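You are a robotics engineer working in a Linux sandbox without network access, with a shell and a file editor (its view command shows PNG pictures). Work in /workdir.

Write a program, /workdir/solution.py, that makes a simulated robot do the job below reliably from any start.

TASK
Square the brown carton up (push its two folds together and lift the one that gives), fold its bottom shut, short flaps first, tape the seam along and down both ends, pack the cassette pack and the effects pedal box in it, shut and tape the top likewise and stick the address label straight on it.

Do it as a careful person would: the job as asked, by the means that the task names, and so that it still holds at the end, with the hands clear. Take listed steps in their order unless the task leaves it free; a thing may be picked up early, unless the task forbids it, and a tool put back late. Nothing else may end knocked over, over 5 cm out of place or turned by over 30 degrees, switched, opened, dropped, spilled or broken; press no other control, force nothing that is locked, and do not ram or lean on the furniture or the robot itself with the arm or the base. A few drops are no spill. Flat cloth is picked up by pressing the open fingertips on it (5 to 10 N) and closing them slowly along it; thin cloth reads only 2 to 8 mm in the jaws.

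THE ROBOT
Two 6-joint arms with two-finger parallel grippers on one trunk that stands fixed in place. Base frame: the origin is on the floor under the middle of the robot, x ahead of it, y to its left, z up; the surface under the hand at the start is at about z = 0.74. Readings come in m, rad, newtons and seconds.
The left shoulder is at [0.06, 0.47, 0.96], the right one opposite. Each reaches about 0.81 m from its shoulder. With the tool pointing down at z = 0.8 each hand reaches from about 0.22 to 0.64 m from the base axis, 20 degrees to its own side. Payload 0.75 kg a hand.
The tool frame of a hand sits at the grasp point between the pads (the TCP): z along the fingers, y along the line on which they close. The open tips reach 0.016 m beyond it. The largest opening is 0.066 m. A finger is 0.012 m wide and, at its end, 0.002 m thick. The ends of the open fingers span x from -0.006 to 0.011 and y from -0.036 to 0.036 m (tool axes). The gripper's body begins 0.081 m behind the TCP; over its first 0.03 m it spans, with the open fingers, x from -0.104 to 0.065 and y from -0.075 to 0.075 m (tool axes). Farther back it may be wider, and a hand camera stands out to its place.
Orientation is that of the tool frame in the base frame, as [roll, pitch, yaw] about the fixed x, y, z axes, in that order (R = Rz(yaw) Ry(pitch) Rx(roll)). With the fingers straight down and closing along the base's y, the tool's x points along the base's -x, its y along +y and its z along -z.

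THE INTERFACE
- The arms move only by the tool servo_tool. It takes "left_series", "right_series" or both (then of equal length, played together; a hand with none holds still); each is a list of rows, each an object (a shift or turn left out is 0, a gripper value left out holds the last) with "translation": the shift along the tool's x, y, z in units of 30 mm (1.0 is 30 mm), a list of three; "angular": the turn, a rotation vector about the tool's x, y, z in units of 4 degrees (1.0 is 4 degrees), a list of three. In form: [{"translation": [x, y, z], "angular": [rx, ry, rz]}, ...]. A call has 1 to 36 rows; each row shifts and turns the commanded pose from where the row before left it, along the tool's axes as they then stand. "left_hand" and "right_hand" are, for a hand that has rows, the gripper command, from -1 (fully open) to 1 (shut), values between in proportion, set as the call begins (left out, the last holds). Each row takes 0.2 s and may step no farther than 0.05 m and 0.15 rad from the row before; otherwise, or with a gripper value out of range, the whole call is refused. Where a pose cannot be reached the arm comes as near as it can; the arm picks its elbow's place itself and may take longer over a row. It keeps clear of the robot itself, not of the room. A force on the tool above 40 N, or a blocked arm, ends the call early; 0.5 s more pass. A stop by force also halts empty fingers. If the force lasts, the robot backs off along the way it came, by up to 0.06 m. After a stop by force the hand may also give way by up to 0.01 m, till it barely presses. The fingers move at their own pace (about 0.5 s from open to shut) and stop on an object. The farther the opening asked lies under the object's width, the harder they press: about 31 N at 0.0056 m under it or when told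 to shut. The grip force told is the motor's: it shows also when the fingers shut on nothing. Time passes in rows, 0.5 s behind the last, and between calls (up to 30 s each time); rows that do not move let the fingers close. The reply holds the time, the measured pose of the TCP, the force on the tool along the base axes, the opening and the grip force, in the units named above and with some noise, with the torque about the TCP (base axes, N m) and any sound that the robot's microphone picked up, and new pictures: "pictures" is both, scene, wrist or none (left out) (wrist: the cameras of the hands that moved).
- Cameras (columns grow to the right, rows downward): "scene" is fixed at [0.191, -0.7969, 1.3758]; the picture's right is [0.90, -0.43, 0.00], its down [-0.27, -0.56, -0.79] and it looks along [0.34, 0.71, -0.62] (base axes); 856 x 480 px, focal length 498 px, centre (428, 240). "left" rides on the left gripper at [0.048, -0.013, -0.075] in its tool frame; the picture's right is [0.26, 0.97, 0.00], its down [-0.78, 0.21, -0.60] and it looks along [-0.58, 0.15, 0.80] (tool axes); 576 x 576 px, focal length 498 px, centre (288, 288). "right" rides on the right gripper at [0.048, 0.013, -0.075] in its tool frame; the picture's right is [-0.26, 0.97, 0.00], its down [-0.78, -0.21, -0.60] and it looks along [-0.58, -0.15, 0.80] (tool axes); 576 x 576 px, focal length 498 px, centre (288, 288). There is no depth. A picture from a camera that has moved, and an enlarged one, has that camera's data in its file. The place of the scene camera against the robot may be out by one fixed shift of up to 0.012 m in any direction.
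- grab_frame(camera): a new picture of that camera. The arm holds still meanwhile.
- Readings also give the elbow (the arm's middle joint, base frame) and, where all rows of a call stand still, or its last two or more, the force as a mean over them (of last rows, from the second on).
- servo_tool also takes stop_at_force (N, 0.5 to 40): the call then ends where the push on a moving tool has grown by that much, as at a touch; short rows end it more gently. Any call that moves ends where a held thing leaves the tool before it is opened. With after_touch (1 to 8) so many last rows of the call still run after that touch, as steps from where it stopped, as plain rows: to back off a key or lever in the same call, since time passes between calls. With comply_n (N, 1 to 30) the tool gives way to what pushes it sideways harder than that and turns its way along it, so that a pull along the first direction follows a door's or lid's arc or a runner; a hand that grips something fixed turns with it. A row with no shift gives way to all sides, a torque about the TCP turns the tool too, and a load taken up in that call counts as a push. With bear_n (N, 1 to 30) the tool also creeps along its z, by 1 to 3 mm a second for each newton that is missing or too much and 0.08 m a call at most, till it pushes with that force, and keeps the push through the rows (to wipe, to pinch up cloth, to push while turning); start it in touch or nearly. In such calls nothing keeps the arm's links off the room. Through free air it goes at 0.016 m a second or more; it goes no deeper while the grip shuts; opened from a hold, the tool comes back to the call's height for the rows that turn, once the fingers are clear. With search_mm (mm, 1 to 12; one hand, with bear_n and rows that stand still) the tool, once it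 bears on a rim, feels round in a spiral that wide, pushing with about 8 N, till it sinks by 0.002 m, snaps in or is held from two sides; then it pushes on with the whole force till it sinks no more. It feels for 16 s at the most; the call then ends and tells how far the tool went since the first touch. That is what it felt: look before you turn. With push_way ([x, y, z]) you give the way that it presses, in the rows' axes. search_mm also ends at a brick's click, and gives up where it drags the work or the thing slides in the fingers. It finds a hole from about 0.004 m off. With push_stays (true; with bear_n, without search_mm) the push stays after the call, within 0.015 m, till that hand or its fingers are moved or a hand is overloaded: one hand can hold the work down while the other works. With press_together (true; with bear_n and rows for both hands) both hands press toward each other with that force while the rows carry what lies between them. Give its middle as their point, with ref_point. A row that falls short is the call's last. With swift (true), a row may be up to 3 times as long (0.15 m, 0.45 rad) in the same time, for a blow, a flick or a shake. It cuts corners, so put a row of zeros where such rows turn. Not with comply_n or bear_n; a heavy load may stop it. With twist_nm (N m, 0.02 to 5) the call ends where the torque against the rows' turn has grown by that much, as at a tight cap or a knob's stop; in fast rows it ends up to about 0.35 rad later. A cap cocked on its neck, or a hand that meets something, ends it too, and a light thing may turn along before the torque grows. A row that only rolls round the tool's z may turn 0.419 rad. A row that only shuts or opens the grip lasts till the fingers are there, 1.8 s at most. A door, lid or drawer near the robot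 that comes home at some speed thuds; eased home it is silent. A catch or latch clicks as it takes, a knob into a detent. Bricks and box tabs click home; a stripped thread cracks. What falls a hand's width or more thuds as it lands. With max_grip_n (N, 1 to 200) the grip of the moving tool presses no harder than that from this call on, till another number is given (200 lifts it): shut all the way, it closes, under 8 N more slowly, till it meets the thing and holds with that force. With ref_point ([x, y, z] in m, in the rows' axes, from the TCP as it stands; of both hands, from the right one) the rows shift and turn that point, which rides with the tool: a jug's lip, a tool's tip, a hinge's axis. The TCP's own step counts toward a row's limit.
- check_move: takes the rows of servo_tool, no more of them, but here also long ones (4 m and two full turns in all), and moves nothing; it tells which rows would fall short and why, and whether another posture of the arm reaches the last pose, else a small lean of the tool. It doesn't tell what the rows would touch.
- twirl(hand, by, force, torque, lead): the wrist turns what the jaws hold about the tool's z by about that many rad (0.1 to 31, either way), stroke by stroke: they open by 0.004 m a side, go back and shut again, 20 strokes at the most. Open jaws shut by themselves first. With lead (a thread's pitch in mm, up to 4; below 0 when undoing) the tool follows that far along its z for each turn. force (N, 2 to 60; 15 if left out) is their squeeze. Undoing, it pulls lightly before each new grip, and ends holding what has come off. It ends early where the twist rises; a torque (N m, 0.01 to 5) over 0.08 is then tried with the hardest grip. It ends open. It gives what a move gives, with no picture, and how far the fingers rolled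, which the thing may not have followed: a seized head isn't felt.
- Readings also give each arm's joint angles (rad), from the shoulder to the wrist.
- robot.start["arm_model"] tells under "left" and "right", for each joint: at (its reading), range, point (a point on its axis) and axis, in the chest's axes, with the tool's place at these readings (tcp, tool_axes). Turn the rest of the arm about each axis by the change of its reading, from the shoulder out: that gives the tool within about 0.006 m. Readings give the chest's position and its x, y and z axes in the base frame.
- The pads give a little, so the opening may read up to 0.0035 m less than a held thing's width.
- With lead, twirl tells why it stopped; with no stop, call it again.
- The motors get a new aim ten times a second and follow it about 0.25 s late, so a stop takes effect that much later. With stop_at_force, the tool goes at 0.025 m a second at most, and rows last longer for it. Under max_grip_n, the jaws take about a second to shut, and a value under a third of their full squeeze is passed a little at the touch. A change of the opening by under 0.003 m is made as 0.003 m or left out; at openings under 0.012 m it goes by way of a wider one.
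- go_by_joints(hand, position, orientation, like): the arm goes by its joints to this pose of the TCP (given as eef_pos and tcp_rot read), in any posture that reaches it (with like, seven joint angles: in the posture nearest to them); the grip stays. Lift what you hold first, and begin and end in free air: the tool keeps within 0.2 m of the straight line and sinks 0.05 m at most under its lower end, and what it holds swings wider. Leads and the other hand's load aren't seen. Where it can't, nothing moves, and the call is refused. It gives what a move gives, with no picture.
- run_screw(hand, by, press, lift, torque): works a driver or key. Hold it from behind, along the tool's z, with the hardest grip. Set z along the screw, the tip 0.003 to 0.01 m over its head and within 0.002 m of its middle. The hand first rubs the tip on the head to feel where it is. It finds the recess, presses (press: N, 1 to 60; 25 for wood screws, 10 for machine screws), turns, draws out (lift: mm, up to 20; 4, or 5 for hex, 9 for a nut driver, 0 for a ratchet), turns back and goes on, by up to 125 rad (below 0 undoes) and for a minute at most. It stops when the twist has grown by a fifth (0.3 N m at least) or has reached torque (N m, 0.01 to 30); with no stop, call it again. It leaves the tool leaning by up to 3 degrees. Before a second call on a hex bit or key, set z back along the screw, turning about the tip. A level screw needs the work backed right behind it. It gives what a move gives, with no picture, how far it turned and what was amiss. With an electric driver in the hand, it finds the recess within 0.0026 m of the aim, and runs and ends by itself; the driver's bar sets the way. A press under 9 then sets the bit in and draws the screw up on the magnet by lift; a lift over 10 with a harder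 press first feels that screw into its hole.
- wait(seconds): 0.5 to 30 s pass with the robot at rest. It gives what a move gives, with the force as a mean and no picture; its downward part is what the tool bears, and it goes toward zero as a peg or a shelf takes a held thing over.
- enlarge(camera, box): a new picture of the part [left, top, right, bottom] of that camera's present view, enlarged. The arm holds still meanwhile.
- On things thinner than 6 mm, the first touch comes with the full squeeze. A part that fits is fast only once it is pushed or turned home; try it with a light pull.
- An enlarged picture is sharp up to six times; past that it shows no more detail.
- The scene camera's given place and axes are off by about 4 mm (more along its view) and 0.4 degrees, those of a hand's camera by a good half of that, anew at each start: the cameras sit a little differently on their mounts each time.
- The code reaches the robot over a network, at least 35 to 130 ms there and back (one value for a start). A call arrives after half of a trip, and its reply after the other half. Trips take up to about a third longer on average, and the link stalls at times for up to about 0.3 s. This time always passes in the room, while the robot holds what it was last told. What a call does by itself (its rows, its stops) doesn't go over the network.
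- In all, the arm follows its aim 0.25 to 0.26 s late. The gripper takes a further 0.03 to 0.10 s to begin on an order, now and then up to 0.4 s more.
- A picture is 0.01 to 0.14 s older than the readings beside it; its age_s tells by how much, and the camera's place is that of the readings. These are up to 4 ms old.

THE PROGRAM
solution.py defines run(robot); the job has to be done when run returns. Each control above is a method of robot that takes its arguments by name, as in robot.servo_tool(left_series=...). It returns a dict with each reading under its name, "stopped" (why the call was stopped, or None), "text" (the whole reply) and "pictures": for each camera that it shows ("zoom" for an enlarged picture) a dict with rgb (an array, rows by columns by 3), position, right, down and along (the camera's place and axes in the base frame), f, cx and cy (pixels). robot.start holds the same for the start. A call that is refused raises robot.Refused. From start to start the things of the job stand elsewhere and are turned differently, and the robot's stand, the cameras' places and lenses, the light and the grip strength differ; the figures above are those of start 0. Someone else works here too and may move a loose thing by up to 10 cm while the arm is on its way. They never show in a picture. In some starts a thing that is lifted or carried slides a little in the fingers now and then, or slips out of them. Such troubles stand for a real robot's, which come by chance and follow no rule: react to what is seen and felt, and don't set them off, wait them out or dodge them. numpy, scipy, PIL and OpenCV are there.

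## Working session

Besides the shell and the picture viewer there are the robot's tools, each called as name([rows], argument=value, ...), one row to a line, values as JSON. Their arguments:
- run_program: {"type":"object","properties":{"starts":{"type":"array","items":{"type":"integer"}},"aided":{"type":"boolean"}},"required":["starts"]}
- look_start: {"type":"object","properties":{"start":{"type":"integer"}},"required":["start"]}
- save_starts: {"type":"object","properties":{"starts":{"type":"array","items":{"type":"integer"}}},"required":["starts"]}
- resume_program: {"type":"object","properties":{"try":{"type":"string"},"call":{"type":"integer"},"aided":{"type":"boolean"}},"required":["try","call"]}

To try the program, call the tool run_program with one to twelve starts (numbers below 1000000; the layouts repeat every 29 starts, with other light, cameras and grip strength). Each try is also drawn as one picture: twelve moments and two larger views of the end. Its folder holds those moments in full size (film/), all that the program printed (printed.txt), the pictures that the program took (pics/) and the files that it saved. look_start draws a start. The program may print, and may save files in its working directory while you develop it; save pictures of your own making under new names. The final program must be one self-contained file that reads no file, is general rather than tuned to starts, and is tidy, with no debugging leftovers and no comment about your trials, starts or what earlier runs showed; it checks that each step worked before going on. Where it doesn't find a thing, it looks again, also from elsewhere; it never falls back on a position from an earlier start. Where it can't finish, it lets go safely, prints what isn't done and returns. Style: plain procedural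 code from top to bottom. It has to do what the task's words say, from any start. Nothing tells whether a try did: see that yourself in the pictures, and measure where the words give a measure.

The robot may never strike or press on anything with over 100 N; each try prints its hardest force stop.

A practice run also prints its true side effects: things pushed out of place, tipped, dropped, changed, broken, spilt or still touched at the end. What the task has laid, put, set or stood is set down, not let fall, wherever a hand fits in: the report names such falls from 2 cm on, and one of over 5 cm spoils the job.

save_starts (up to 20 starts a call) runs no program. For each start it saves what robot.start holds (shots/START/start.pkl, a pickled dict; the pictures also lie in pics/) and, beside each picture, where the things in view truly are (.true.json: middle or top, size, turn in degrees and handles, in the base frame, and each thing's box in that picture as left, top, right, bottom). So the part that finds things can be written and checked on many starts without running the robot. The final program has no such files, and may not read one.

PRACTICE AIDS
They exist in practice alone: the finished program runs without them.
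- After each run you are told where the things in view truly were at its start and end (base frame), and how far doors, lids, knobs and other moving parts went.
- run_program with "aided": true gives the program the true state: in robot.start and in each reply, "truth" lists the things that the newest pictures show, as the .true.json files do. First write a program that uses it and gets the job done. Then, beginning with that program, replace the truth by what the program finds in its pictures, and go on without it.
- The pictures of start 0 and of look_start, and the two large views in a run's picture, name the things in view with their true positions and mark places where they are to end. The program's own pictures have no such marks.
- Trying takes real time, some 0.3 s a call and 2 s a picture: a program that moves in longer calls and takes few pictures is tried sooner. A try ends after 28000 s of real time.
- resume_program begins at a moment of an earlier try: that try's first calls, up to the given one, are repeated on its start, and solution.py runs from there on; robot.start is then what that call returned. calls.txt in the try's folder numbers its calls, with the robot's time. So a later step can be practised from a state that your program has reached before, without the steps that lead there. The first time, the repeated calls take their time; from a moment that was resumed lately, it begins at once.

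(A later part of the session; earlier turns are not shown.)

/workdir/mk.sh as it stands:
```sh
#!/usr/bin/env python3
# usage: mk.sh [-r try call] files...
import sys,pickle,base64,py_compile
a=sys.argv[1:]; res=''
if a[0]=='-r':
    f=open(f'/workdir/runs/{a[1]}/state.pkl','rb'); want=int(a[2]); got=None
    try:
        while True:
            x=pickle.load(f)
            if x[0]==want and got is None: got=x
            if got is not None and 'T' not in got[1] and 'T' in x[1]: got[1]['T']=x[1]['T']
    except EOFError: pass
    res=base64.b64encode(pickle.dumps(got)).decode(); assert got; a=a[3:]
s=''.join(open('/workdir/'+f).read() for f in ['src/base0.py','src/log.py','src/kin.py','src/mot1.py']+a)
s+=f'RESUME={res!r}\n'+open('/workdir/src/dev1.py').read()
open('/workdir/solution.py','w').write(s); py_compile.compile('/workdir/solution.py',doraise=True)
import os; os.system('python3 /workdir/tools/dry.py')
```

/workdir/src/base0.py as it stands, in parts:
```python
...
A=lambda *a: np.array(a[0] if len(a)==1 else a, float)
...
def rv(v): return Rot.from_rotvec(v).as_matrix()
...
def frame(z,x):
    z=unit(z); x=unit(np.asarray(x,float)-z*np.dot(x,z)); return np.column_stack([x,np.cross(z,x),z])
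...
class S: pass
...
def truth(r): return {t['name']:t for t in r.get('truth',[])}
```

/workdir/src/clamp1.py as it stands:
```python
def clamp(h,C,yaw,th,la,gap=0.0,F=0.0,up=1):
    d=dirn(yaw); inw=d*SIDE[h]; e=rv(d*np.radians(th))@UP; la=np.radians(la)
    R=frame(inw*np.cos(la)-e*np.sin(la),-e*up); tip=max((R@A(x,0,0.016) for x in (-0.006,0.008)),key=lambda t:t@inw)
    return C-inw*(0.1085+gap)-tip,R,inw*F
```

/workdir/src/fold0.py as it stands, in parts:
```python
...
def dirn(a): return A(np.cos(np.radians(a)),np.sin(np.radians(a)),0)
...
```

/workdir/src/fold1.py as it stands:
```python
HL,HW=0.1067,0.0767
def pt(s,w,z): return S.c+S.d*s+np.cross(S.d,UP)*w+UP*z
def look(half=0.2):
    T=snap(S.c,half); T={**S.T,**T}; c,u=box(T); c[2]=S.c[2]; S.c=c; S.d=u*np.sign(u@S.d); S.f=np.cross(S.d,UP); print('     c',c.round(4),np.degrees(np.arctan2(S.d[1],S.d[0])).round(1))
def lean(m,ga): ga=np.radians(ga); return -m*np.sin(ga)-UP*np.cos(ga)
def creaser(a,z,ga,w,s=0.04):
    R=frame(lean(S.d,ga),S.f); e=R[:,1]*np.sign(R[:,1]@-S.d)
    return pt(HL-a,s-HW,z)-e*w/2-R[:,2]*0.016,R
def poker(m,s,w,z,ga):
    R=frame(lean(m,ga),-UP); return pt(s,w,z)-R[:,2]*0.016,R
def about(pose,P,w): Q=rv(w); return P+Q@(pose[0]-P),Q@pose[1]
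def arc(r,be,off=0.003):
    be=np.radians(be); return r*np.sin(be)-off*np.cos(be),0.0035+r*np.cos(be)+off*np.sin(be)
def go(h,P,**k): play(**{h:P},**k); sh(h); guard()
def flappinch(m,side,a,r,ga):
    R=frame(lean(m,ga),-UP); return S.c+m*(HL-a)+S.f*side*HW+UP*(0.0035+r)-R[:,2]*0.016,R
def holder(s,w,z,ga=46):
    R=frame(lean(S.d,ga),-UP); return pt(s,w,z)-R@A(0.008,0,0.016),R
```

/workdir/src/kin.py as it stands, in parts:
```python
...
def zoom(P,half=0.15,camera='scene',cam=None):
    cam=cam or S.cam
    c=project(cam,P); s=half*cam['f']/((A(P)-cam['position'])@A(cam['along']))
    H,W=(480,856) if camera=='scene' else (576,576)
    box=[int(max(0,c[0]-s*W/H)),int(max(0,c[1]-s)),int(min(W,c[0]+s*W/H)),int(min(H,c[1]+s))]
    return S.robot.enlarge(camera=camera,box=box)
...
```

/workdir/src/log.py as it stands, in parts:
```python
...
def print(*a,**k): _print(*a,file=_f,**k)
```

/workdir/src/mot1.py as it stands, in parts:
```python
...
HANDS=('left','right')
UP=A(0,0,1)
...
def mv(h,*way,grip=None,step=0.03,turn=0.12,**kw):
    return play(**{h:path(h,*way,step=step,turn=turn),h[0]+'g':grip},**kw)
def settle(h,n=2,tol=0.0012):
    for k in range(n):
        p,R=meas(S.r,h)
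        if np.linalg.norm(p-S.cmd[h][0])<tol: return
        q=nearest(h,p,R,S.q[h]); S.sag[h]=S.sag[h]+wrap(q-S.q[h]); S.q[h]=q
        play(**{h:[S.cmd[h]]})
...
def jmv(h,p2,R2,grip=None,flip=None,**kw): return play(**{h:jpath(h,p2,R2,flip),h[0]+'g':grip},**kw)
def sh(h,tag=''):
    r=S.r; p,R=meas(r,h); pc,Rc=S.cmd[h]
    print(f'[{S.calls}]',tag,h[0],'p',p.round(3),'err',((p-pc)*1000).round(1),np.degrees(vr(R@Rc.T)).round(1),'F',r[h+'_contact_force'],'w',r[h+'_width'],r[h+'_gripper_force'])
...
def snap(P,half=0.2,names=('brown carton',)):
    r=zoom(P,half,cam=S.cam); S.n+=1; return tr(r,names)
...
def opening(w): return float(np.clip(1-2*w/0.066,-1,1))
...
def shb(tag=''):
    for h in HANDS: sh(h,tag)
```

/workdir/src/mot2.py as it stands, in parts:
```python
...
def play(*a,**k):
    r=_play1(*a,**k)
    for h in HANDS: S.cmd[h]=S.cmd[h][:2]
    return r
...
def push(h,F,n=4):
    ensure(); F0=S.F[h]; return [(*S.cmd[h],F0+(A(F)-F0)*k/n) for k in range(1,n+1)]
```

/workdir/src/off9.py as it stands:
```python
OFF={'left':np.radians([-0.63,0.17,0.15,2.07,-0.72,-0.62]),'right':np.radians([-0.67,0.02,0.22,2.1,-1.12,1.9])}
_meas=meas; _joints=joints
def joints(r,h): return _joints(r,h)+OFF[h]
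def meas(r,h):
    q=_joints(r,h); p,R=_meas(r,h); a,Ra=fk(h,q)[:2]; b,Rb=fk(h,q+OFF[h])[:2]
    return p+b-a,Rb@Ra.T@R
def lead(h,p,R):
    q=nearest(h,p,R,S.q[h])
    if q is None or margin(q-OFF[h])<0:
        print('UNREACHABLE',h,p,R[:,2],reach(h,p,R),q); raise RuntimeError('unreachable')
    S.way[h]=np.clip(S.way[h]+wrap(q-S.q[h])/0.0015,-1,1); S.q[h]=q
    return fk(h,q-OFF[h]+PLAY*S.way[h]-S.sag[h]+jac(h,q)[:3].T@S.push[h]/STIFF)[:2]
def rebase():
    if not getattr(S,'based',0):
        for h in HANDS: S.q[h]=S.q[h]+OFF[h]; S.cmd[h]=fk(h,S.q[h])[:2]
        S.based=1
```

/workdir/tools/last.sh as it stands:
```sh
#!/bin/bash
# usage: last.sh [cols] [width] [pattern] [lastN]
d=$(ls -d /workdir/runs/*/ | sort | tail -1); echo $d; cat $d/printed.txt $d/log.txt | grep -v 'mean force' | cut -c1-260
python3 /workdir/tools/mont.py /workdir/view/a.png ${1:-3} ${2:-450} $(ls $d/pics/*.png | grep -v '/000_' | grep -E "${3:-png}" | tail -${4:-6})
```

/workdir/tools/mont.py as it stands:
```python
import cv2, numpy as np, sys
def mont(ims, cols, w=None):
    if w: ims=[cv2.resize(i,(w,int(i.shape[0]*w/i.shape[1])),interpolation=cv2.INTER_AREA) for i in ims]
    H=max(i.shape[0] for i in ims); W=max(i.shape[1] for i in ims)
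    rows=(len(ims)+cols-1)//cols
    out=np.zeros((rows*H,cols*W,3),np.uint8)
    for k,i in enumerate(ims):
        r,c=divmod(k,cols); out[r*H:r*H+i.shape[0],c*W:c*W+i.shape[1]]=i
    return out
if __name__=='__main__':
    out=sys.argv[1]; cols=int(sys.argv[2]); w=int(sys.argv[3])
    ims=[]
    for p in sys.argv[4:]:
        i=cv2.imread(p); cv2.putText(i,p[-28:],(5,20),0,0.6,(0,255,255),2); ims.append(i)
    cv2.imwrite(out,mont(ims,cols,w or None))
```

resume_program(try="078_start9", call=273, aided=true)

```text
start 9: the program ran to its end; ended at 573 s after 18 calls; force stops 0; side effects: post carton right is still touched; post carton left is still touched; picture: runs/079_start9/film.png
truly, at the start (base frame, m): brown carton middle [0.49, -0.055, 0.742], turned -90.0 degrees; cassette pack middle [0.548, 0.108, 0.775], turned 164.0 degrees; brown carton inside top [0.445, -0.055, 0.818], turned -90.0 degrees; effects pedal box middle [0.387, 0.18, 0.764], turned -94.0 degrees; address label middle [0.62, 0.24, 0.815], turned -90.0 degrees; brown carton back bottom flap middle [0.401, -0.205, 0.751], turned to 0.0 degrees (shut 90.0, open 0.0); brown carton front bottom flap middle [0.401, -0.055, 0.742], turned to 0.0 degrees (shut 90.0, open 0.0); brown carton back wall middle [0.49, -0.205, 0.751], turned to 178.0 degrees (shut 90.0, open 0.0); brown carton left bottom flap middle [0.405, -0.025, 0.748], turned to 0.0 degrees (shut 90.0, open 0.0); brown carton left wall middle [0.49, -0.025, 0.748], turned to 2.0 degrees (shut 90.0, open 0.0); brown carton back top flap middle [0.579, -0.205, 0.751], turned to 0.0 degrees (shut 90.0, open 0.0); brown carton front top flap middle [0.579, -0.055, 0.742], turned to 0.0 degrees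 (shut 90.0, open 0.0); brown carton left top flap middle [0.575, -0.025, 0.748], turned to 0.0 degrees (shut 90.0, open 0.0); label feeder middle [0.646, 0.24, 0.777], turned -90.0 degrees; red tape gun middle [0.529, -0.486, 0.769], turned 10.0 degrees
truly, at the end (base frame, m): brown carton middle [0.524, -0.096, 0.867], turned 130.0 degrees; cassette pack middle [0.551, 0.159, 0.775], turned 172.0 degrees; brown carton inside top [0.465, -0.146, 0.911], turned 130.0 degrees; effects pedal box middle [0.387, 0.18, 0.764], turned -94.0 degrees; address label middle [0.62, 0.24, 0.815], turned -90.0 degrees; brown carton left wall middle [0.532, -0.226, 0.866], turned to 88.4 degrees (shut 90.0, open 0.0); brown carton right wall middle [0.395, -0.062, 0.867], turned to 88.4 degrees (shut 90.0, open 0.0); brown carton left bottom flap middle [0.509, -0.196, 0.913], turned to 89.9 degrees (shut 90.0, open 0.0); brown carton right bottom flap middle [0.419, -0.092, 0.913], turned to 90.0 degrees (shut 90.0, open 0.0); brown carton left top flap middle [0.532, -0.225, 0.782], turned to 1.2 degrees (shut 90.0, open 0.0); brown carton right top flap middle [0.395, -0.062, 0.782], turned to -0.0 degrees (shut 90.0, open 0.0); brown carton back bottom flap middle [0.433, -0.168, 0.917], turned to 90.2 degrees (shut 90.0, open 0.0); brown carton front bottom flap middle [0.495, -0.121, 0.917], turned to 90.3 degrees (shut 90.0, open 0.0); brown carton back wall middle [0.404, -0.192, 0.867], turned to 91.6 degrees (shut 90.0, open 0.0); red tape gun middle [0.532, -0.488, 0.769], turned 11.0 degrees; carton leaflet middle [0.884, -0.13, 0.873], turned -90.0 degrees
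truly, parts that move: brown carton back bottom flap turns from 90 (shut) to 0 (open) degrees: 0 at the start, 0 to 90.3 on the way, 90.2 at the end; brown carton front bottom flap turns from 90 (shut) to 0 (open) degrees: 0 at the start, 0 to 90.3 on the way, 90.3 at the end; brown carton back wall turns from 90 (shut) to 0 (open) degrees: 178 at the start, 91.6 to 178 on the way, 91.6 at the end; brown carton left bottom flap turns from 90 (shut) to 0 (open) degrees: 0 at the start, 0 to 90 on the way, 89.9 at the end; brown carton left wall turns from 90 (shut) to 0 (open) degrees: 2 at the start, 2 to 88.4 on the way, 88.4 at the end; brown carton back top flap turns from 90 (shut) to 0 (open) degrees: 0 at the start, 0 to 1.2 on the way, 1.2 at the end; brown carton front top flap turns from 90 (shut) to 0 (open) degrees: 0 at the start, -0.1 to 0 on the way, -0.1 at the end; brown carton left top flap turns from 90 (shut) to 0 (open) degrees: 0 at the start, 0 to 1.2 on the way, 1.2 at the end
```

```bash
cd /workdir; tools/last.sh 4 400 'left|right' 4
```

```text
/workdir/runs/079_start9/
[274]  l p [ 0.38  -0.051  0.867] err [ 0.4 -1.  -4.5] [ 0.6 -0.1 -0.4] F [-4.6, 6.0, -3.8] w 0.0 26.1
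[274]  r p [ 0.538 -0.238  0.869] err [-2.2  1.5 -6. ] [ 0.9  1.6 -0.1] F [4.2, -6.0, -2.9] w 0.0656 0.1
   T[275]: brown carton [0.521, -0.094, 0.866] yaw 130.0 tilt 90 | bb=90 bt=1 bw=92 fb=90 ft=-0 lb=90 lt=1 lw=88 rb=90 rt=-0 rw=88 
[278]  l p [ 0.381 -0.051  0.858] err [ 1.  -1.9  1.9] [-0.3 -0.2 -0.1] F [-6.6, 9.8, 1.9] w 0.0 25.6
[278]  r p [ 0.539 -0.239  0.859] err [-1.9  0.4 -0.9] [ 0.7  0.8 -0.3] F [4.3, -7.8, 1.6] w 0.0656 0.1
   T[279]: brown carton [0.522, -0.095, 0.866] yaw 130.0 tilt 90 | bb=90 bw=92 fb=90 lb=90 lt=1 lw=88 rb=90 rt=-0 rw=88 
[280]  l p [ 0.38  -0.051  0.868] err [ 0.3 -1.9 -3.7] [ 0.5 -0.1 -0.6] F [-6.6, 7.8, -2.5] w 0.0 25.5
[280]  r p [ 0.539 -0.238  0.871] err [-1.2  1.3 -4.4] [ 0.7  1.5 -0.1] F [5.8, -9.1, -2.2] w 0.0656 0.0
   T[281]: brown carton [0.522, -0.095, 0.866] yaw 130.0 tilt 90 | bb=90 bw=92 fb=90 lb=90 lt=1 lw=88 rb=90 rt=-0 rw=88 
[284]  l p [ 0.381 -0.052  0.861] err [ 1.2 -2.6  4.6] [-0.3 -0.5 -0.3] F [-8.3, 11.0, 2.7] w 0.0 25.9
[284]  r p [ 0.539 -0.24   0.86 ] err [-1.2 -0.1  0.4] [ 1.3  0.9 -0.4] F [8.7, -8.7, 1.0] w 0.0656 0.0
   T[285]: brown carton [0.523, -0.096, 0.866] yaw 130.0 tilt 90 | bb=90 bw=92 fb=90 lb=90 lt=1 lw=88 rb=90 rt=-0 rw=88 
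[286]  l p [ 0.38  -0.053  0.867] err [ 0.4 -3.1 -4.4] [ 0.3 -0.2 -1.1] F [-8.4, 10.7, -3.7] w 0.0 25.7
[286]  r p [ 0.54  -0.239  0.872] err [-0.9  0.4 -3.3] [ 1.2  1.7 -0.1] F [11.1, -11.9, -3.4] w 0.0656 0.2
   T[287]: brown carton [0.522, -0.095, 0.866] yaw 130.0 tilt 90 | bb=90 bw=92 fb=90 lb=90 lt=1 lw=88 rb=90 rt=-0 rw=88 
[290]  l p [ 0.381 -0.053  0.861] err [ 1.3 -3.7  5. ] [-0.7 -0.5 -0.5] F [-11.5, 14.4, 2.4] w 0.0 25.4
[290]  r p [ 0.539 -0.24   0.859] err [-1.1 -0.7 -1.1] [ 1.3  1.1 -0.5] F [13.2, -12.5, 0.8] w 0.0656 0.0
   T[291]: brown carton [0.524, -0.096, 0.867] yaw 130.0 tilt 90 | bb=90 bw=92 fb=90 lb=90 lt=1 lw=88 rb=90 rt=-0 rw=88 
```

View /workdir/view/a.png

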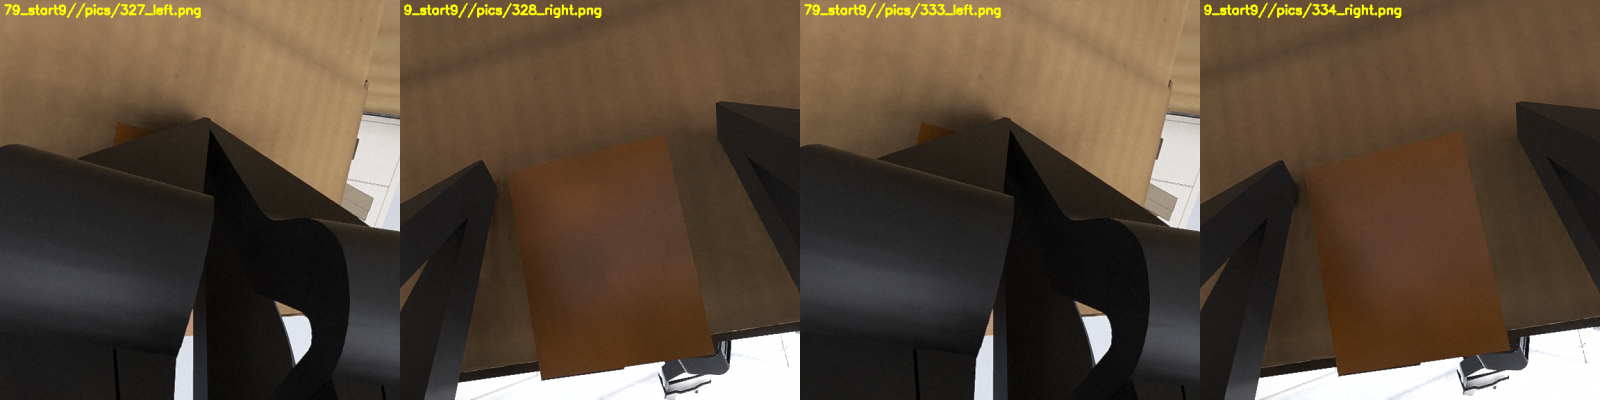

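```bash
cd /workdir; cat > exp/fl3.py <<'E'
def tail(C,yaw,R,w,gap=0.0,F=0.0):
    d=dirn(yaw)
    tip=max((R@A(x,y,0.016) for x in (-0.006,0.008) for y in (-0.002-w/2,0.002+w/2)),key=lambda t:-t@d)
    return C+d*(0.1085+gap)-tip,R,-d*F
def run(robot):
    y0=129; C0=pt(0,0,0); C0[2]=0.853; d=dirn(y0)
    def st(r):
        T=truth(r); print('    ',[(n[13:],T[n]['centre'][2]) for n in T if 'bottom flap' in n and ('left' in n or 'right' in n)], 'Lz',meas(S.r,'left')[0][2].round(4),S.r['left_contact_force'])
    for name,R,w in (('lean25',frame(lean(dirn(y0+25),58),-UP),0),('flat',frame(lean(d,88),-UP),0),('flat open',frame(lean(d,88),-UP),0.06),('15 open',frame(lean(d,72),-UP),0.06)):
        print(name)
        play(left=push('left',0*UP),right=push('right',0*UP)); mv('left',S.cmd['left'][0]+d*0.02)
        jmv('left',*tail(C0,y0,R,w,0.015)[:2],grip=opening(w)); settle('left'); mv('left',tail(C0,y0,R,w)[:2],step=0.005)
        play(left=push('left',-d*12),right=push('right',d*12)); sh('left')
        play(left=[tail(C0+UP*z,y0,R,w,0,12) for z in (0.015,0.03)],pictures='scene'); st(S.r)
        robot.wait(seconds=2); st(zoom(C0,0.2))
        play(left=[tail(C0+UP*z,y0,R,w,0,12) for z in (0.02,0.01,0)])
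E
./mk.sh -r 078_start9 273 src/off9.py src/mot2.py src/fold0.py src/fold1.py src/gun0.py src/clamp1.py exp/fl3.py
```

```text
dry ok
```

resume_program(try="078_start9", call=273, aided=true)

```text
start 9: the program ran to its end; ended at 589 s after 23 calls; force stops 1, the hardest at 52 N; side effects: none; picture: runs/080_start9/film.png
truly, at the start (base frame, m): brown carton middle [0.49, -0.055, 0.742], turned -90.0 degrees; cassette pack middle [0.548, 0.108, 0.775], turned 164.0 degrees; brown carton inside top [0.445, -0.055, 0.818], turned -90.0 degrees; effects pedal box middle [0.387, 0.18, 0.764], turned -94.0 degrees; address label middle [0.62, 0.24, 0.815], turned -90.0 degrees; brown carton back bottom flap middle [0.401, -0.205, 0.751], turned to 0.0 degrees (shut 90.0, open 0.0); brown carton front bottom flap middle [0.401, -0.055, 0.742], turned to 0.0 degrees (shut 90.0, open 0.0); brown carton back wall middle [0.49, -0.205, 0.751], turned to 178.0 degrees (shut 90.0, open 0.0); brown carton left bottom flap middle [0.405, -0.025, 0.748], turned to 0.0 degrees (shut 90.0, open 0.0); brown carton left wall middle [0.49, -0.025, 0.748], turned to 2.0 degrees (shut 90.0, open 0.0); brown carton back top flap middle [0.579, -0.205, 0.751], turned to 0.0 degrees (shut 90.0, open 0.0); brown carton front top flap middle [0.579, -0.055, 0.742], turned to 0.0 degrees (shut 90.0, open 0.0); brown carton left top flap middle [0.575, -0.025, 0.748], turned to 0.0 degrees (shut 90.0, open 0.0); label feeder middle [0.646, 0.24, 0.777], turned -90.0 degrees; red tape gun middle [0.529, -0.486, 0.769], turned 10.0 degrees
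truly, at the end (base frame, m): brown carton middle [0.521, -0.096, 0.866], turned 131.0 degrees; cassette pack middle [0.551, 0.159, 0.775], turned 172.0 degrees; brown carton inside top [0.463, -0.145, 0.911], turned 131.0 degrees; effects pedal box middle [0.387, 0.18, 0.764], turned -94.0 degrees; address label middle [0.62, 0.24, 0.815], turned -90.0 degrees; brown carton left wall middle [0.531, -0.225, 0.866], turned to 88.4 degrees (shut 90.0, open 0.0); brown carton left bottom flap middle [0.507, -0.196, 0.913], turned to 89.9 degrees (shut 90.0, open 0.0); brown carton left top flap middle [0.53, -0.225, 0.782], turned to 1.2 degrees (shut 90.0, open 0.0); brown carton right top flap middle [0.392, -0.063, 0.782], turned to -0.0 degrees (shut 90.0, open 0.0); brown carton front bottom flap middle [0.492, -0.12, 0.917], turned to 90.2 degrees (shut 90.0, open 0.0); brown carton back bottom flap middle [0.431, -0.168, 0.917], turned to 90.2 degrees (shut 90.0, open 0.0); brown carton back wall middle [0.402, -0.193, 0.866], turned to 91.6 degrees (shut 90.0, open 0.0); brown carton right wall middle [0.392, -0.063, 0.866], turned to 88.4 degrees (shut 90.0, open 0.0); brown carton back top flap middle [0.402, -0.192, 0.778], turned to 1.2 degrees (shut 90.0, open 0.0); brown carton front top flap middle [0.521, -0.096, 0.778], turned to -0.1 degrees (shut 90.0, open 0.0); brown carton right bottom flap middle [0.416, -0.092, 0.913], turned to 89.9 degrees (shut 90.0, open 0.0)
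truly, parts that move: brown carton back bottom flap turns from 90 (shut) to 0 (open) degrees: 0 at the start, 0 to 90.3 on the way, 90.2 at the end; brown carton front bottom flap turns from 90 (shut) to 0 (open) degrees: 0 at the start, 0 to 90.3 on the way, 90.2 at the end; brown carton back wall turns from 90 (shut) to 0 (open) degrees: 178 at the start, 91.6 to 178 on the way, 91.6 at the end; brown carton left bottom flap turns from 90 (shut) to 0 (open) degrees: 0 at the start, 0 to 90 on the way, 89.9 at the end; brown carton left wall turns from 90 (shut) to 0 (open) degrees: 2 at the start, 2 to 88.4 on the way, 88.4 at the end; brown carton back top flap turns from 90 (shut) to 0 (open) degrees: 0 at the start, 0 to 1.2 on the way, 1.2 at the end; brown carton front top flap turns from 90 (shut) to 0 (open) degrees: 0 at the start, -0.1 to 0 on the way, -0.1 at the end; brown carton left top flap turns from 90 (shut) to 0 (open) degrees: 0 at the start, 0 to 1.2 on the way, 1.2 at the end
```

```bash
cd /workdir; tools/last.sh 4 400 'zoom' 4
```

```text
/workdir/runs/080_start9/
lean25
[278]  l p [ 0.38  -0.052  0.858] err [ 0.2 -2.5  1.9] [ 0.2 -0.3 -0.6] F [-8.7, 13.5, 1.6] w 0.0 25.5
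     [('right bottom flap', 0.925), ('left bottom flap', 0.915)] Lz 0.8821 [-4.9, 7.0, -3.0]
     [('right bottom flap', 0.925), ('left bottom flap', 0.915)] Lz 0.8821 [-4.9, 7.0, -3.0]
flat
[289]  l p [ 0.385 -0.045  0.848] err [-0.3 -0.3  0.8] [0.1 0.1 0.2] F [-8.5, 11.9, 1.3] w 0.0 25.3
     [('left bottom flap', 0.917), ('right bottom flap', 0.934)] Lz 0.8742 [-2.4, 1.2, -5.1]
     [('left bottom flap', 0.917), ('right bottom flap', 0.934)] Lz 0.8742 [-2.4, 1.2, -5.1]
flat open
STOPPED stopped in row 13 (left hand): the force on the tool passed its limit at 52 N (the reading
UNREACHABLE left [ 0.4077 -0.0195  0.8404] [ 0.6427 -0.7592 -0.103 ] 0.19101571718655408 [-0.995   0.8095  1.8292  2.9886  0.9693 -3.0613]
le "solution.py", line 390, in run
    try: _run(p)
         ~~~~^^^
  File "solution.py", line 365, in run
    jmv('left',*tail(C0,y0,R,w,0.015)[:2],grip=opening(w)); settle('left'); mv('left',tail(C0,y0,R,w)[:2],step=0.005)
                                                                            ~~^^^^^^^^^^^^^^^^^^^^^^^^^^^^^^^^^^^^^^^
  File "solution.py", line 145, in mv
    return play(**{h:path(h,*way,step=step,turn=turn),h[0]+'g':grip},**kw)
  File "solution.py", line 247, in play
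    r=_play1(*a,**k)
  File "solution.py", line 115, in play
    nxt={h:lead(h,*p[min(k,len(p)-1)]) for h,p in paths.items()}
           ~~~~^^^^^^^^^^^^^^^^^^^^^^^
  File "solution.py", line 238, in lead
    print('UNREACHABLE',h,p,R[:,2],reach(h,p,R),q); raise RuntimeError('unreachable')
                                                    ^^^^^^^^^^^^^^^^^^^^^^^^^^^^^^^^^
RuntimeError: unreachable
```

```bash
cd /workdir; cat > exp/fl3.py <<'E'
def tail(C,yaw,R,w,gap=0.0,F=0.0):
    d=dirn(yaw)
    tip=max((R@A(x,y,0.016) for x in (-0.006,0.008) for y in (-0.002-w/2,0.002+w/2)),key=lambda t:-t@d)
    return C+d*(0.1085+gap)-tip,R,-d*F
def run(robot):
    y0=129; C0=pt(0,0,0); C0[2]=0.848; d=dirn(y0)
    def st(r):
        T=truth(r); print('    ',[T[n]['centre'][2] for n in sorted(T) if 'bottom flap' in n and ('left' in n or 'right' in n)], 'Lz',meas(S.r,'left')[0][2].round(4),S.r['left_contact_force'],S.r['right_contact_force'])
    for name,R,w,F in (('y32',frame(lean(dirn(y0+10),58),-UP),0,12),('y20',frame(lean(dirn(y0+10),70),-UP),0,12),('y10',frame(lean(dirn(y0+5),80),-UP),0,8),('s20',frame(lean(dirn(y0+20),86),-UP),0,8),('y32',frame(lean(dirn(y0+10),58),-UP),0,20)):
        print(name,F)
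        play(left=push('left',0*UP),right=push('right',0*UP)); mv('left',S.cmd['left'][0]+d*0.012)
        mv('left',tail(C0,y0,R,w,0.012)[:2],turn=0.05); mv('left',tail(C0,y0,R,w)[:2],step=0.005); print(np.degrees(S.q['left']).round())
        play(left=push('left',-d*F),right=push('right',d*F),pictures='scene'); st(S.r)
        for z in (0.012,0.024):
            play(left=[tail(C0+UP*x,y0,R,w,0,F) for x in (z-0.008,z-0.004,z)],pictures='scene'); st(S.r)
        play(left=[tail(C0+UP*z,y0,R,w,0,F) for z in (0.02,0.01,0)])
E
./mk.sh -r 078_start9 273 src/off9.py src/mot2.py src/fold0.py src/fold1.py src/gun0.py src/clamp1.py exp/fl3.py
```

```text
dry ok
[ -64.   38.   95.  113.   21. -127.] [ -65.   41.  100.  139.   36. -154.] [ -63.   45.  102.  157.   49. -167.] [ -70.   51.   94.  133.   60. -155.] [ -64.   38.   95.  113.   21. -127.]
```

resume_program(try="078_start9", call=273, aided=true)

```text
start 9: the program ran to its end; ended at 611 s after 40 calls; force stops 0; side effects: post carton right is still touched; post carton left is still touched; picture: runs/081_start9/film.png
truly, at the start (base frame, m): brown carton middle [0.49, -0.055, 0.742], turned -90.0 degrees; cassette pack middle [0.548, 0.108, 0.775], turned 164.0 degrees; brown carton inside top [0.445, -0.055, 0.818], turned -90.0 degrees; effects pedal box middle [0.387, 0.18, 0.764], turned -94.0 degrees; address label middle [0.62, 0.24, 0.815], turned -90.0 degrees; brown carton back bottom flap middle [0.401, -0.205, 0.751], turned to 0.0 degrees (shut 90.0, open 0.0); brown carton front bottom flap middle [0.401, -0.055, 0.742], turned to 0.0 degrees (shut 90.0, open 0.0); brown carton back wall middle [0.49, -0.205, 0.751], turned to 178.0 degrees (shut 90.0, open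 0.0); brown carton left bottom flap middle [0.405, -0.025, 0.748], turned to 0.0 degrees (shut 90.0, open 0.0); brown carton left wall middle [0.49, -0.025, 0.748], turned to 2.0 degrees (shut 90.0, open 0.0); brown carton back top flap middle [0.579, -0.205, 0.751], turned to 0.0 degrees (shut 90.0, open 0.0); brown carton front top flap middle [0.579, -0.055, 0.742], turned to 0.0 degrees (shut 90.0, open 0.0); brown carton left top flap middle [0.575, -0.025, 0.748], turned to 0.0 degrees (shut 90.0, open 0.0); label feeder middle [0.646, 0.24, 0.777], turned -90.0 degrees; red tape gun middle [0.529, -0.486, 0.769], turned 10.0 degrees
truly, at the end (base frame, m): brown carton middle [0.524, -0.096, 0.866], turned 130.0 degrees; cassette pack middle [0.551, 0.159, 0.775], turned 172.0 degrees; brown carton inside top [0.466, -0.146, 0.911], turned 130.0 degrees; effects pedal box middle [0.387, 0.18, 0.764], turned -94.0 degrees; address label middle [0.62, 0.24, 0.815], turned -90.0 degrees; brown carton left wall middle [0.533, -0.226, 0.866], turned to 88.4 degrees (shut 90.0, open 0.0); brown carton right wall middle [0.396, -0.062, 0.866], turned to 88.4 degrees (shut 90.0, open 0.0); brown carton left bottom flap middle [0.509, -0.196, 0.913], turned to 89.9 degrees (shut 90.0, open 0.0); brown carton right bottom flap middle [0.419, -0.092, 0.913], turned to 89.9 degrees (shut 90.0, open 0.0); brown carton right top flap middle [0.396, -0.062, 0.782], turned to 0.0 degrees (shut 90.0, open 0.0); brown carton left top flap middle [0.532, -0.225, 0.782], turned to 1.2 degrees (shut 90.0, open 0.0); brown carton back bottom flap middle [0.433, -0.167, 0.917], turned to 90.2 degrees (shut 90.0, open 0.0); brown carton front bottom flap middle [0.495, -0.121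, 0.917], turned to 90.2 degrees (shut 90.0, open 0.0); brown carton back wall middle [0.404, -0.192, 0.866], turned to 91.6 degrees (shut 90.0, open 0.0); red tape gun middle [0.532, -0.488, 0.769], turned 11.0 degrees; carton leaflet middle [0.884, -0.13, 0.873], turned -90.0 degrees
truly, parts that move: brown carton back bottom flap turns from 90 (shut) to 0 (open) degrees: 0 at the start, 0 to 90.3 on the way, 90.2 at the end; brown carton front bottom flap turns from 90 (shut) to 0 (open) degrees: 0 at the start, 0 to 90.3 on the way, 90.2 at the end; brown carton back wall turns from 90 (shut) to 0 (open) degrees: 178 at the start, 91.6 to 178 on the way, 91.6 at the end; brown carton left bottom flap turns from 90 (shut) to 0 (open) degrees: 0 at the start, 0 to 90 on the way, 89.9 at the end; brown carton left wall turns from 90 (shut) to 0 (open) degrees: 2 at the start, 2 to 88.4 on the way, 88.4 at the end; brown carton back top flap turns from 90 (shut) to 0 (open) degrees: 0 at the start, 0 to 0 on the way, 0 at the end; brown carton front top flap turns from 90 (shut) to 0 (open) degrees: 0 at the start, 0 to 0 on the way, 0 at the end; brown carton left top flap turns from 90 (shut) to 0 (open) degrees: 0 at the start, 0 to 1.2 on the way, 1.2 at the end
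```

```bash
cd /workdir; tools/last.sh 4 400 'scene' 4
```

```text
/workdir/runs/081_start9/
y32 12
[ -64.   38.   95.  113.   21. -127.]
     [0.913, 0.913] Lz 0.854 [-9.4, 14.9, 2.2] [5.4, -8.8, -1.9]
     [0.913, 0.913] Lz 0.8588 [-5.7, 5.8, -4.0] [16.8, -5.3, -1.4]
     [0.913, 0.913] Lz 0.869 [-6.5, 6.1, -2.9] [14.5, -6.5, -2.0]
y20 12
[ -65.   41.  100.  139.   36. -154.]
     [0.913, 0.913] Lz 0.8501 [-9.6, 13.3, 0.9] [17.3, -5.9, -0.8]
     [0.913, 0.913] Lz 0.8555 [-1.5, 0.7, -4.2] [13.9, -6.7, -0.5]
     [0.913, 0.914] Lz 0.8669 [-2.8, 2.6, -4.9] [13.6, -6.2, -2.1]
y10 8
[ -63.   45.  102.  157.   49. -167.]
     [0.913, 0.914] Lz 0.8452 [-6.6, 9.1, 1.5] [7.4, -4.7, -1.2]
     [0.914, 0.917] Lz 0.8494 [-1.2, -0.8, -6.1] [7.3, -4.3, -1.8]
     [0.916, 0.928] Lz 0.8634 [-0.2, -2.2, -4.5] [7.1, -2.8, -0.7]
s20 8
[ -70.   51.   94.  133.   60. -155.]
     [0.913, 0.914] Lz 0.8433 [-5.9, 10.5, 2.6] [-2.4, -6.1, -1.7]
     [0.914, 0.918] Lz 0.8483 [0.0, -3.3, -5.7] [8.5, -2.7, -0.7]
     [0.916, 0.927] Lz 0.8597 [-2.4, -0.7, -6.3] [8.2, -2.8, -1.9]
y32 20
[ -64.   38.   95.  113.   21. -127.]
     [0.913, 0.913] Lz 0.8549 [-13.4, 18.0, -0.1] [14.6, -11.9, -0.9]
     [0.913, 0.913] Lz 0.8595 [-10.6, 11.1, -3.5] [15.2, -12.1, -1.8]
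     [0.913, 0.913] Lz 0.8722 [-9.9, 10.7, -3.7] [13.0, -11.4, -1.1]
```

```bash
cd /workdir; cat > exp/fl4.py <<'E'
def pivot(C,yaw,gap=0.0,F=0.0,la=33,az=45):
    d=dirn(yaw); e=UP*np.cos(np.radians(az))-np.cross(d,UP)*np.sin(np.radians(az)); la=np.radians(la)
    x=np.cross(d,e); R=frame(d*np.cos(la)-e*np.sin(la),-x*np.sign(x[2]))
    return C-d*(0.1085+gap+0.001)-R@A(0.001,0,0.016),R,d*F
def driver(C,yaw,th,gap=0.0,F=0.0):
    d=dirn(yaw); e=rv(d*np.radians(th))@UP; la=np.radians(6)*e[2]
    R=frame(-d*np.cos(la)-e*np.sin(la),e)
    return C+d*(0.1085+gap+0.0005)-R@A(0.001,0,0.016),R,-d*F
def do(K,n,half=0.25):
    P=[[a+(b-a)*t for a,b in zip(K[i],K[i+1])] for i in range(len(K)-1) for t in np.arange(1,n+1)/n]
    play(left=[driver(C,y,th,g,F) for C,y,th,g,F in P],right=[pivot(C,y,g,F) for C,y,th,g,F in P]); shb(); print(np.degrees(S.q['left']).round(),np.degrees(S.q['right']).round()); snap(K[-1][0],half)
def run(robot):
    S.ang=dict(A=90); look(); y0=np.degrees(np.arctan2(S.d[1],S.d[0])); C0=pt(0,0,0); C0[2]=0.848; t0=-25; sg=1
    S.at={h:A(0,0,0.016) for h in HANDS}
    jmv('right',*pivot(C0+UP*0.08-S.f*0.05,y0,0.025)[:2],grip=1,flip=0); mv('right',pivot(C0-S.f*0.02,y0,0.02)[:2],pivot(C0,y0,0.012)[:2],step=0.015); settle('right')
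    jmv('left',*driver(C0+UP*0.1,y0,t0,0.05)[:2],grip=-1,flip=1); mv('left',driver(C0,y0,t0,0.03)[:2],driver(C0,y0,t0,0.012)[:2],step=0.015); settle('left'); print(np.degrees(S.q['left']).round(),np.degrees(S.q['right']).round())
    S.ang=None
    C1=A(0.45,-0.135,0.91); C2=A(0.45,-0.13,0.81); F=10
    K=[(C0,y0,t0,0.012,0),(C0,y0,t0,0,0),(C0,y0,t0,0,F),(C0+UP*0.03,y0,t0,0,F),(C1,130,t0,0,F),(C1,130,t0+sg*90,0,F),(C1,130,t0+sg*180,0,F),(C2+UP*0.03,130,t0+sg*180,0,F),(C2,130,t0+sg*180,0,F),(C2,130,t0+sg*180,0,0),(C2,130,t0+sg*180,0.02,0)]
    do(K[0:3],4); do(K[2:4],6)
    if not hasattr(robot,'rb') or S.T['brown carton']['centre'][2]<0.88 and 'Fake' not in str(robot.rb): return
    do(K[3:5],6); do(K[4:6],16); do(K[5:7],16); do(K[6:8],10); do(K[7:9],8); do(K[8:11],4)
E
for v in "t0=-25; sg=1" "t0=25; sg=-1" "t0=25; sg=1" "t0=-25; sg=-1"; do echo $v; sed -i "s/t0=-\?25; sg=-\?1/$v/" exp/fl4.py; ./mk.sh -r 077_start9 263 src/off9.py src/mot2.py src/fold0.py src/fold1.py src/gun0.py exp/fl4.py | cut -c1-700; done
```

```text
t0=-25; sg=1
DRY FAIL ['UNREACHABLE left [ 0.3697 -0.0392  0.9107] [ 0.6273 -0.772  -0.1021] 0.20475795200482516 [-1.0916  0.6108  1.8905 -0.2717 -0.8447 -3.1332]']
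  File "<string>", line 392, in run
  File "<string>", line 371, in run
    return _play(left,right,lg,rg,**kw)
RuntimeError: unreachable
t0=25; sg=-1
DRY FAIL ['UNREACHABLE left [ 0.3698 -0.0391  0.9106] [ 0.621  -0.7776 -0.0986] 0.20511226070887723 [-1.0874  0.6119  1.8921 -0.2538 -0.8488  3.0512]']
  File "<string>", line 392, in run
  File "<string>", line 371, in run
    return _play(left,right,lg,rg,**kw)
RuntimeError: unreachable
t0=25; sg=1
dry ok
[-60.  45. 106.  -8. -57. 159.] [  4.  53.  69.  66.  86. -83.] [-60.  46. 103.  -8. -55. 159.] [  5.  52.  71.  66.  85. -84.] [-60.  42. 104.  -9. -51. 160.] [  5.  49.  72.  66.  86. -81.] [-62.  35. 109. -13. -50. 162.] [  7.  44.  74.  66.  87. -79.] [-64.  38. 107. -20. -56.  76.] [  7.  44.  74.  66.  87. -79.] [-62.  35. 109. -12. -49. -18.] [  7.  44.  74.  66.  87. -79.] [-61.  46. 107. -11. -58. -20.] [  7.  52.  73.  67.  83. -86.] [-61.  51. 105. -10. -61. -21.] [  7.  56.  72.  67.  82. -88.] [-62.  50. 109. -11. -64. -21.] [  5.  58.  68.  66.  84. -87.]
t0=-25; sg=-1
dry ok
[ -63.   46.  105.  -17.  -57. -147.] [  4.  53.  69.  66.  86. -83.] [ -62.   47.  102.  -17.  -55. -146.] [  5.  52.  71.  66.  85. -84.] [ -62.   42.  104.  -17.  -52. -145.] [  5.  49.  72.  66.  86. -81.] [ -64.   36.  108.  -21.  -50. -142.] [  7.  44.  74.  66.  87. -79.] [-62.  37. 108. -11. -55. -59.] [  7.  44.  74.  66.  87. -79.] [-64.  36. 108. -22. -50.  38.] [  7.  44.  74.  66.  87. -79.] [-64.  46. 106. -19. -58.  34.] [  7.  52.  73.  67.  83. -86.] [-64.  51. 104. -19. -61.  33.] [  7.  56.  72.  67.  82. -88.] [-65.  50. 108. -19. -64.  32.] [  5.  58.  68.  66.  84. -87.]
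```

resume_program(try="077_start9", call=263, aided=true)

```text
start 9: the program ran to its end; ended at 579 s after 24 calls; force stops 0; side effects: none; picture: runs/082_start9/film.png
truly, at the start (base frame, m): brown carton middle [0.49, -0.055, 0.742], turned -90.0 degrees; cassette pack middle [0.548, 0.108, 0.775], turned 164.0 degrees; brown carton inside top [0.445, -0.055, 0.818], turned -90.0 degrees; effects pedal box middle [0.387, 0.18, 0.764], turned -94.0 degrees; address label middle [0.62, 0.24, 0.815], turned -90.0 degrees; brown carton back bottom flap middle [0.401, -0.205, 0.751], turned to 0.0 degrees (shut 90.0, open 0.0); brown carton front bottom flap middle [0.401, -0.055, 0.742], turned to 0.0 degrees (shut 90.0, open 0.0); brown carton back wall middle [0.49, -0.205, 0.751], turned to 178.0 degrees (shut 90.0, open 0.0); brown carton left bottom flap middle [0.405, -0.025, 0.748], turned to 0.0 degrees (shut 90.0, open 0.0); brown carton left wall middle [0.49, -0.025, 0.748], turned to 2.0 degrees (shut 90.0, open 0.0); brown carton back top flap middle [0.579, -0.205, 0.751], turned to 0.0 degrees (shut 90.0, open 0.0); brown carton front top flap middle [0.579, -0.055, 0.742], turned to 0.0 degrees (shut 90.0, open 0.0); brown carton left top flap middle [0.575, -0.025, 0.748], turned to 0.0 degrees (shut 90.0, open 0.0); label feeder middle [0.646, 0.24, 0.777], turned -90.0 degrees; red tape gun middle [0.529, -0.486, 0.769], turned 10.0 degrees
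truly, at the end (base frame, m): brown carton middle [0.387, -0.185, 0.792], turned 129.0 degrees; cassette pack middle [0.551, 0.159, 0.775], turned 172.0 degrees; brown carton inside top [0.447, -0.137, 0.748], turned 129.0 degrees; effects pedal box middle [0.387, 0.18, 0.764], turned -94.0 degrees; address label middle [0.62, 0.24, 0.815], turned -90.0 degrees; brown carton left wall middle [0.513, -0.219, 0.792], turned to 88.4 degrees (shut 90.0, open 0.0); brown carton right wall middle [0.379, -0.052, 0.792], turned to 88.4 degrees (shut 90.0, open 0.0); brown carton left top flap middle [0.512, -0.218, 0.877], turned to 1.2 degrees (shut 90.0, open 0.0); brown carton right top flap middle [0.379, -0.052, 0.877], turned to -0.0 degrees (shut 90.0, open 0.0); brown carton right bottom flap middle [0.403, -0.082, 0.746], turned to 89.9 degrees (shut 90.0, open 0.0); brown carton left bottom flap middle [0.488, -0.19, 0.746], turned to 89.9 degrees (shut 90.0, open 0.0); brown carton back wall middle [0.504, -0.086, 0.792], turned to 91.6 degrees (shut 90.0, open 0.0); brown carton front bottom flap middle [0.417, -0.161, 0.742], turned to 90.2 degrees (shut 90.0, open 0.0); brown carton back bottom flap middle [0.475, -0.11, 0.742], turned to 90.2 degrees (shut 90.0, open 0.0); brown carton front top flap middle [0.387, -0.185, 0.881], turned to -0.1 degrees (shut 90.0, open 0.0); brown carton back top flap middle [0.504, -0.087, 0.881], turned to 1.2 degrees (shut 90.0, open 0.0)
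truly, parts that move: brown carton back bottom flap turns from 90 (shut) to 0 (open) degrees: 0 at the start, 0 to 90.3 on the way, 90.2 at the end; brown carton front bottom flap turns from 90 (shut) to 0 (open) degrees: 0 at the start, 0 to 90.3 on the way, 90.2 at the end; brown carton back wall turns from 90 (shut) to 0 (open) degrees: 178 at the start, 91.6 to 178 on the way, 91.6 at the end; brown carton left bottom flap turns from 90 (shut) to 0 (open) degrees: 0 at the start, 0 to 90 on the way, 89.9 at the end; brown carton left wall turns from 90 (shut) to 0 (open) degrees: 2 at the start, 2 to 88.4 on the way, 88.4 at the end; brown carton back top flap turns from 90 (shut) to 0 (open) degrees: 0 at the start, 0 to 1.2 on the way, 1.2 at the end; brown carton front top flap turns from 90 (shut) to 0 (open) degrees: 0 at the start, -0.1 to 0 on the way, -0.1 at the end; brown carton left top flap turns from 90 (shut) to 0 (open) degrees: 0 at the start, 0 to 1.2 on the way, 1.2 at the end
```

```bash
cd /workdir; tools/last.sh 3 500 png 9 | grep -v '^\[ *-[0-9]' | cut -c1-150
```

```text
/workdir/runs/082_start9/
   T[264]: brown carton [0.523, -0.096, 0.866] yaw 129.0 tilt 90 | bb=90 bt=1 bw=92 fb=90 lb=90 lt=1 lw=88 rb=90 rt=-0 rw=88 
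     c [ 0.4625 -0.143   0.913 ] 129.0
[272]  l p [ 0.382 -0.049  0.851] err [-1.2 -3.3  2.4] [-0.2 -0.  -0.3] F [-10.8, 14.2, 2.7] w 0.066 0.0
[272]  r p [ 0.535 -0.245  0.849] err [-0.4 -3.3 -6.3] [ 0.4  0.7 -0.5] F [12.4, -8.0, -4.9] w 0.0 25.8
   T[273]: brown carton [0.524, -0.095, 0.867] yaw 131.0 tilt 90 | bb=90 bt=1 bw=92 fb=90 ft=-0 lb=90 lt=1 lw=88 rb=90 rt=-0 rw=88 
[274]  l p [ 0.382 -0.047  0.871] err [-1.5 -0.8 -7.7] [ 0.3  0.4 -0.1] F [-2.9, 0.9, -5.6] w 0.066 0.1
[274]  r p [ 0.533 -0.244  0.877] err [-2.1 -2.5 -8.1] [ 0.4  1.5 -0.5] F [9.8, -5.5, -3.6] w 0.0 25.7
   T[275]: brown carton [0.525, -0.09, 0.881] yaw 132.0 tilt 90 | bb=90 bt=1 bw=92 fb=90 ft=-0 lb=90 lt=1 lw=88 rb=90 rt=-0 rw=88 
[276]  l p [ 0.368 -0.043  0.905] err [-1.5 -3.6 -5. ] [-0.1  0.3 -0.1] F [-2.2, 1.5, -5.4] w 0.066 0.0
[276]  r p [ 0.524 -0.237  0.908] err [-1.1 -4.3 -9.4] [ 0.2  1.8 -0.2] F [11.2, -6.5, 0.4] w 0.0 25.9
   T[277]: brown carton [0.511, -0.083, 0.914] yaw 134.0 tilt 90 | bb=90 bt=1 bw=92 fb=90 ft=-0 lb=90 lt=1 lw=88 rb=90 rt=-0 rw=88 
[278]  l p [ 0.37  -0.04   0.902] err [-1.  -2.1 -8.7] [ 0.3  0.5 -0.1] F [-3.0, 0.6, -5.4] w 0.066 0.5
[278]  r p [ 0.523 -0.235  0.911] err [-1.8 -2.8 -6.2] [ 0.3  1.5 -0.1] F [9.3, -6.0, -2.5] w 0.0 25.4
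   T[279]: brown carton [0.433, -0.152, 0.981] yaw 129.0 tilt 180 | bb=90 bt=1 bw=92 fb=90 ft=-0 lb=90 lt=1 lw=88 rb=90 rt=-0 rw=88 
[280]  l p [ 0.367 -0.043  0.913] err [-2.2 -2.7  0.6] [-0.1  0.1  0.1] F [-9.6, 14.0, 2.6] w 0.066 0.2
[280]  r p [ 0.523 -0.236  0.911] err [-2.1 -3.  -5.4] [ 0.3  1.5 -0.1] F [10.5, -7.2, -2.6] w 0.0 25.8
   T[281]: brown carton [0.387, -0.19, 0.886] yaw 130.0 tilt 90 | bb=90 bt=1 bw=92 fb=90 ft=-0 lb=90 lt=1 lw=88 rb=90 rt=-0 rw=88 
[282]  l p [ 0.368 -0.037  0.844] err [-0.5 -1.8  2.2] [-0.3 -0.2 -0.1] F [-7.3, 10.6, 3.5] w 0.066 0.7
[282]  r p [ 0.525 -0.23   0.846] err [-0.2 -2.3 -0.8] [ 0.6  0.6 -0.4] F [-2.2, -7.5, 0.9] w 0.0 25.9
   T[283]: brown carton [0.388, -0.184, 0.819] yaw 130.0 tilt 90 | bb=90 bt=1 bw=92 fb=90 ft=-0 lb=90 lt=1 lw=88 rb=90 rt=-0 rw=88 
[284]  l p [ 0.37  -0.037  0.813] err [ 0.6 -1.7  1. ] [-0.3  0.  -0.1] F [-8.1, 12.2, 3.4] w 0.066 0.7
[284]  r p [ 0.526 -0.23   0.818] err [ 0.7 -1.9  0.8] [ 0.4  0.1 -0.3] F [-0.3, -9.1, 2.4] w 0.0 25.7
   T[285]: brown carton [0.387, -0.185, 0.793] yaw 129.0 tilt 90 | bb=90 bt=1 bw=92 fb=90 ft=-0 lb=90 lt=1 lw=88 rb=90 rt=-0 rw=88 
[286]  l p [ 0.356 -0.02   0.806] err [-0.2 -0.2 -6.7] [0.2 0.3 0. ] F [3.0, -3.8, -6.0] w 0.066 0.1
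[286]  r p [ 0.537 -0.242  0.816] err [-0.6  0.9 -1.2] [ 0.2  0.2 -0.3] F [-7.5, -0.4, 1.9] w 0.0 25.6
   T[287]: brown carton [0.387, -0.185, 0.792] yaw 129.0 tilt 90 | bb=90 bt=1 bw=92 fb=90 ft=-0 lb=90 lt=1 lw=88 rb=90 rt=-0 rw=88 
```

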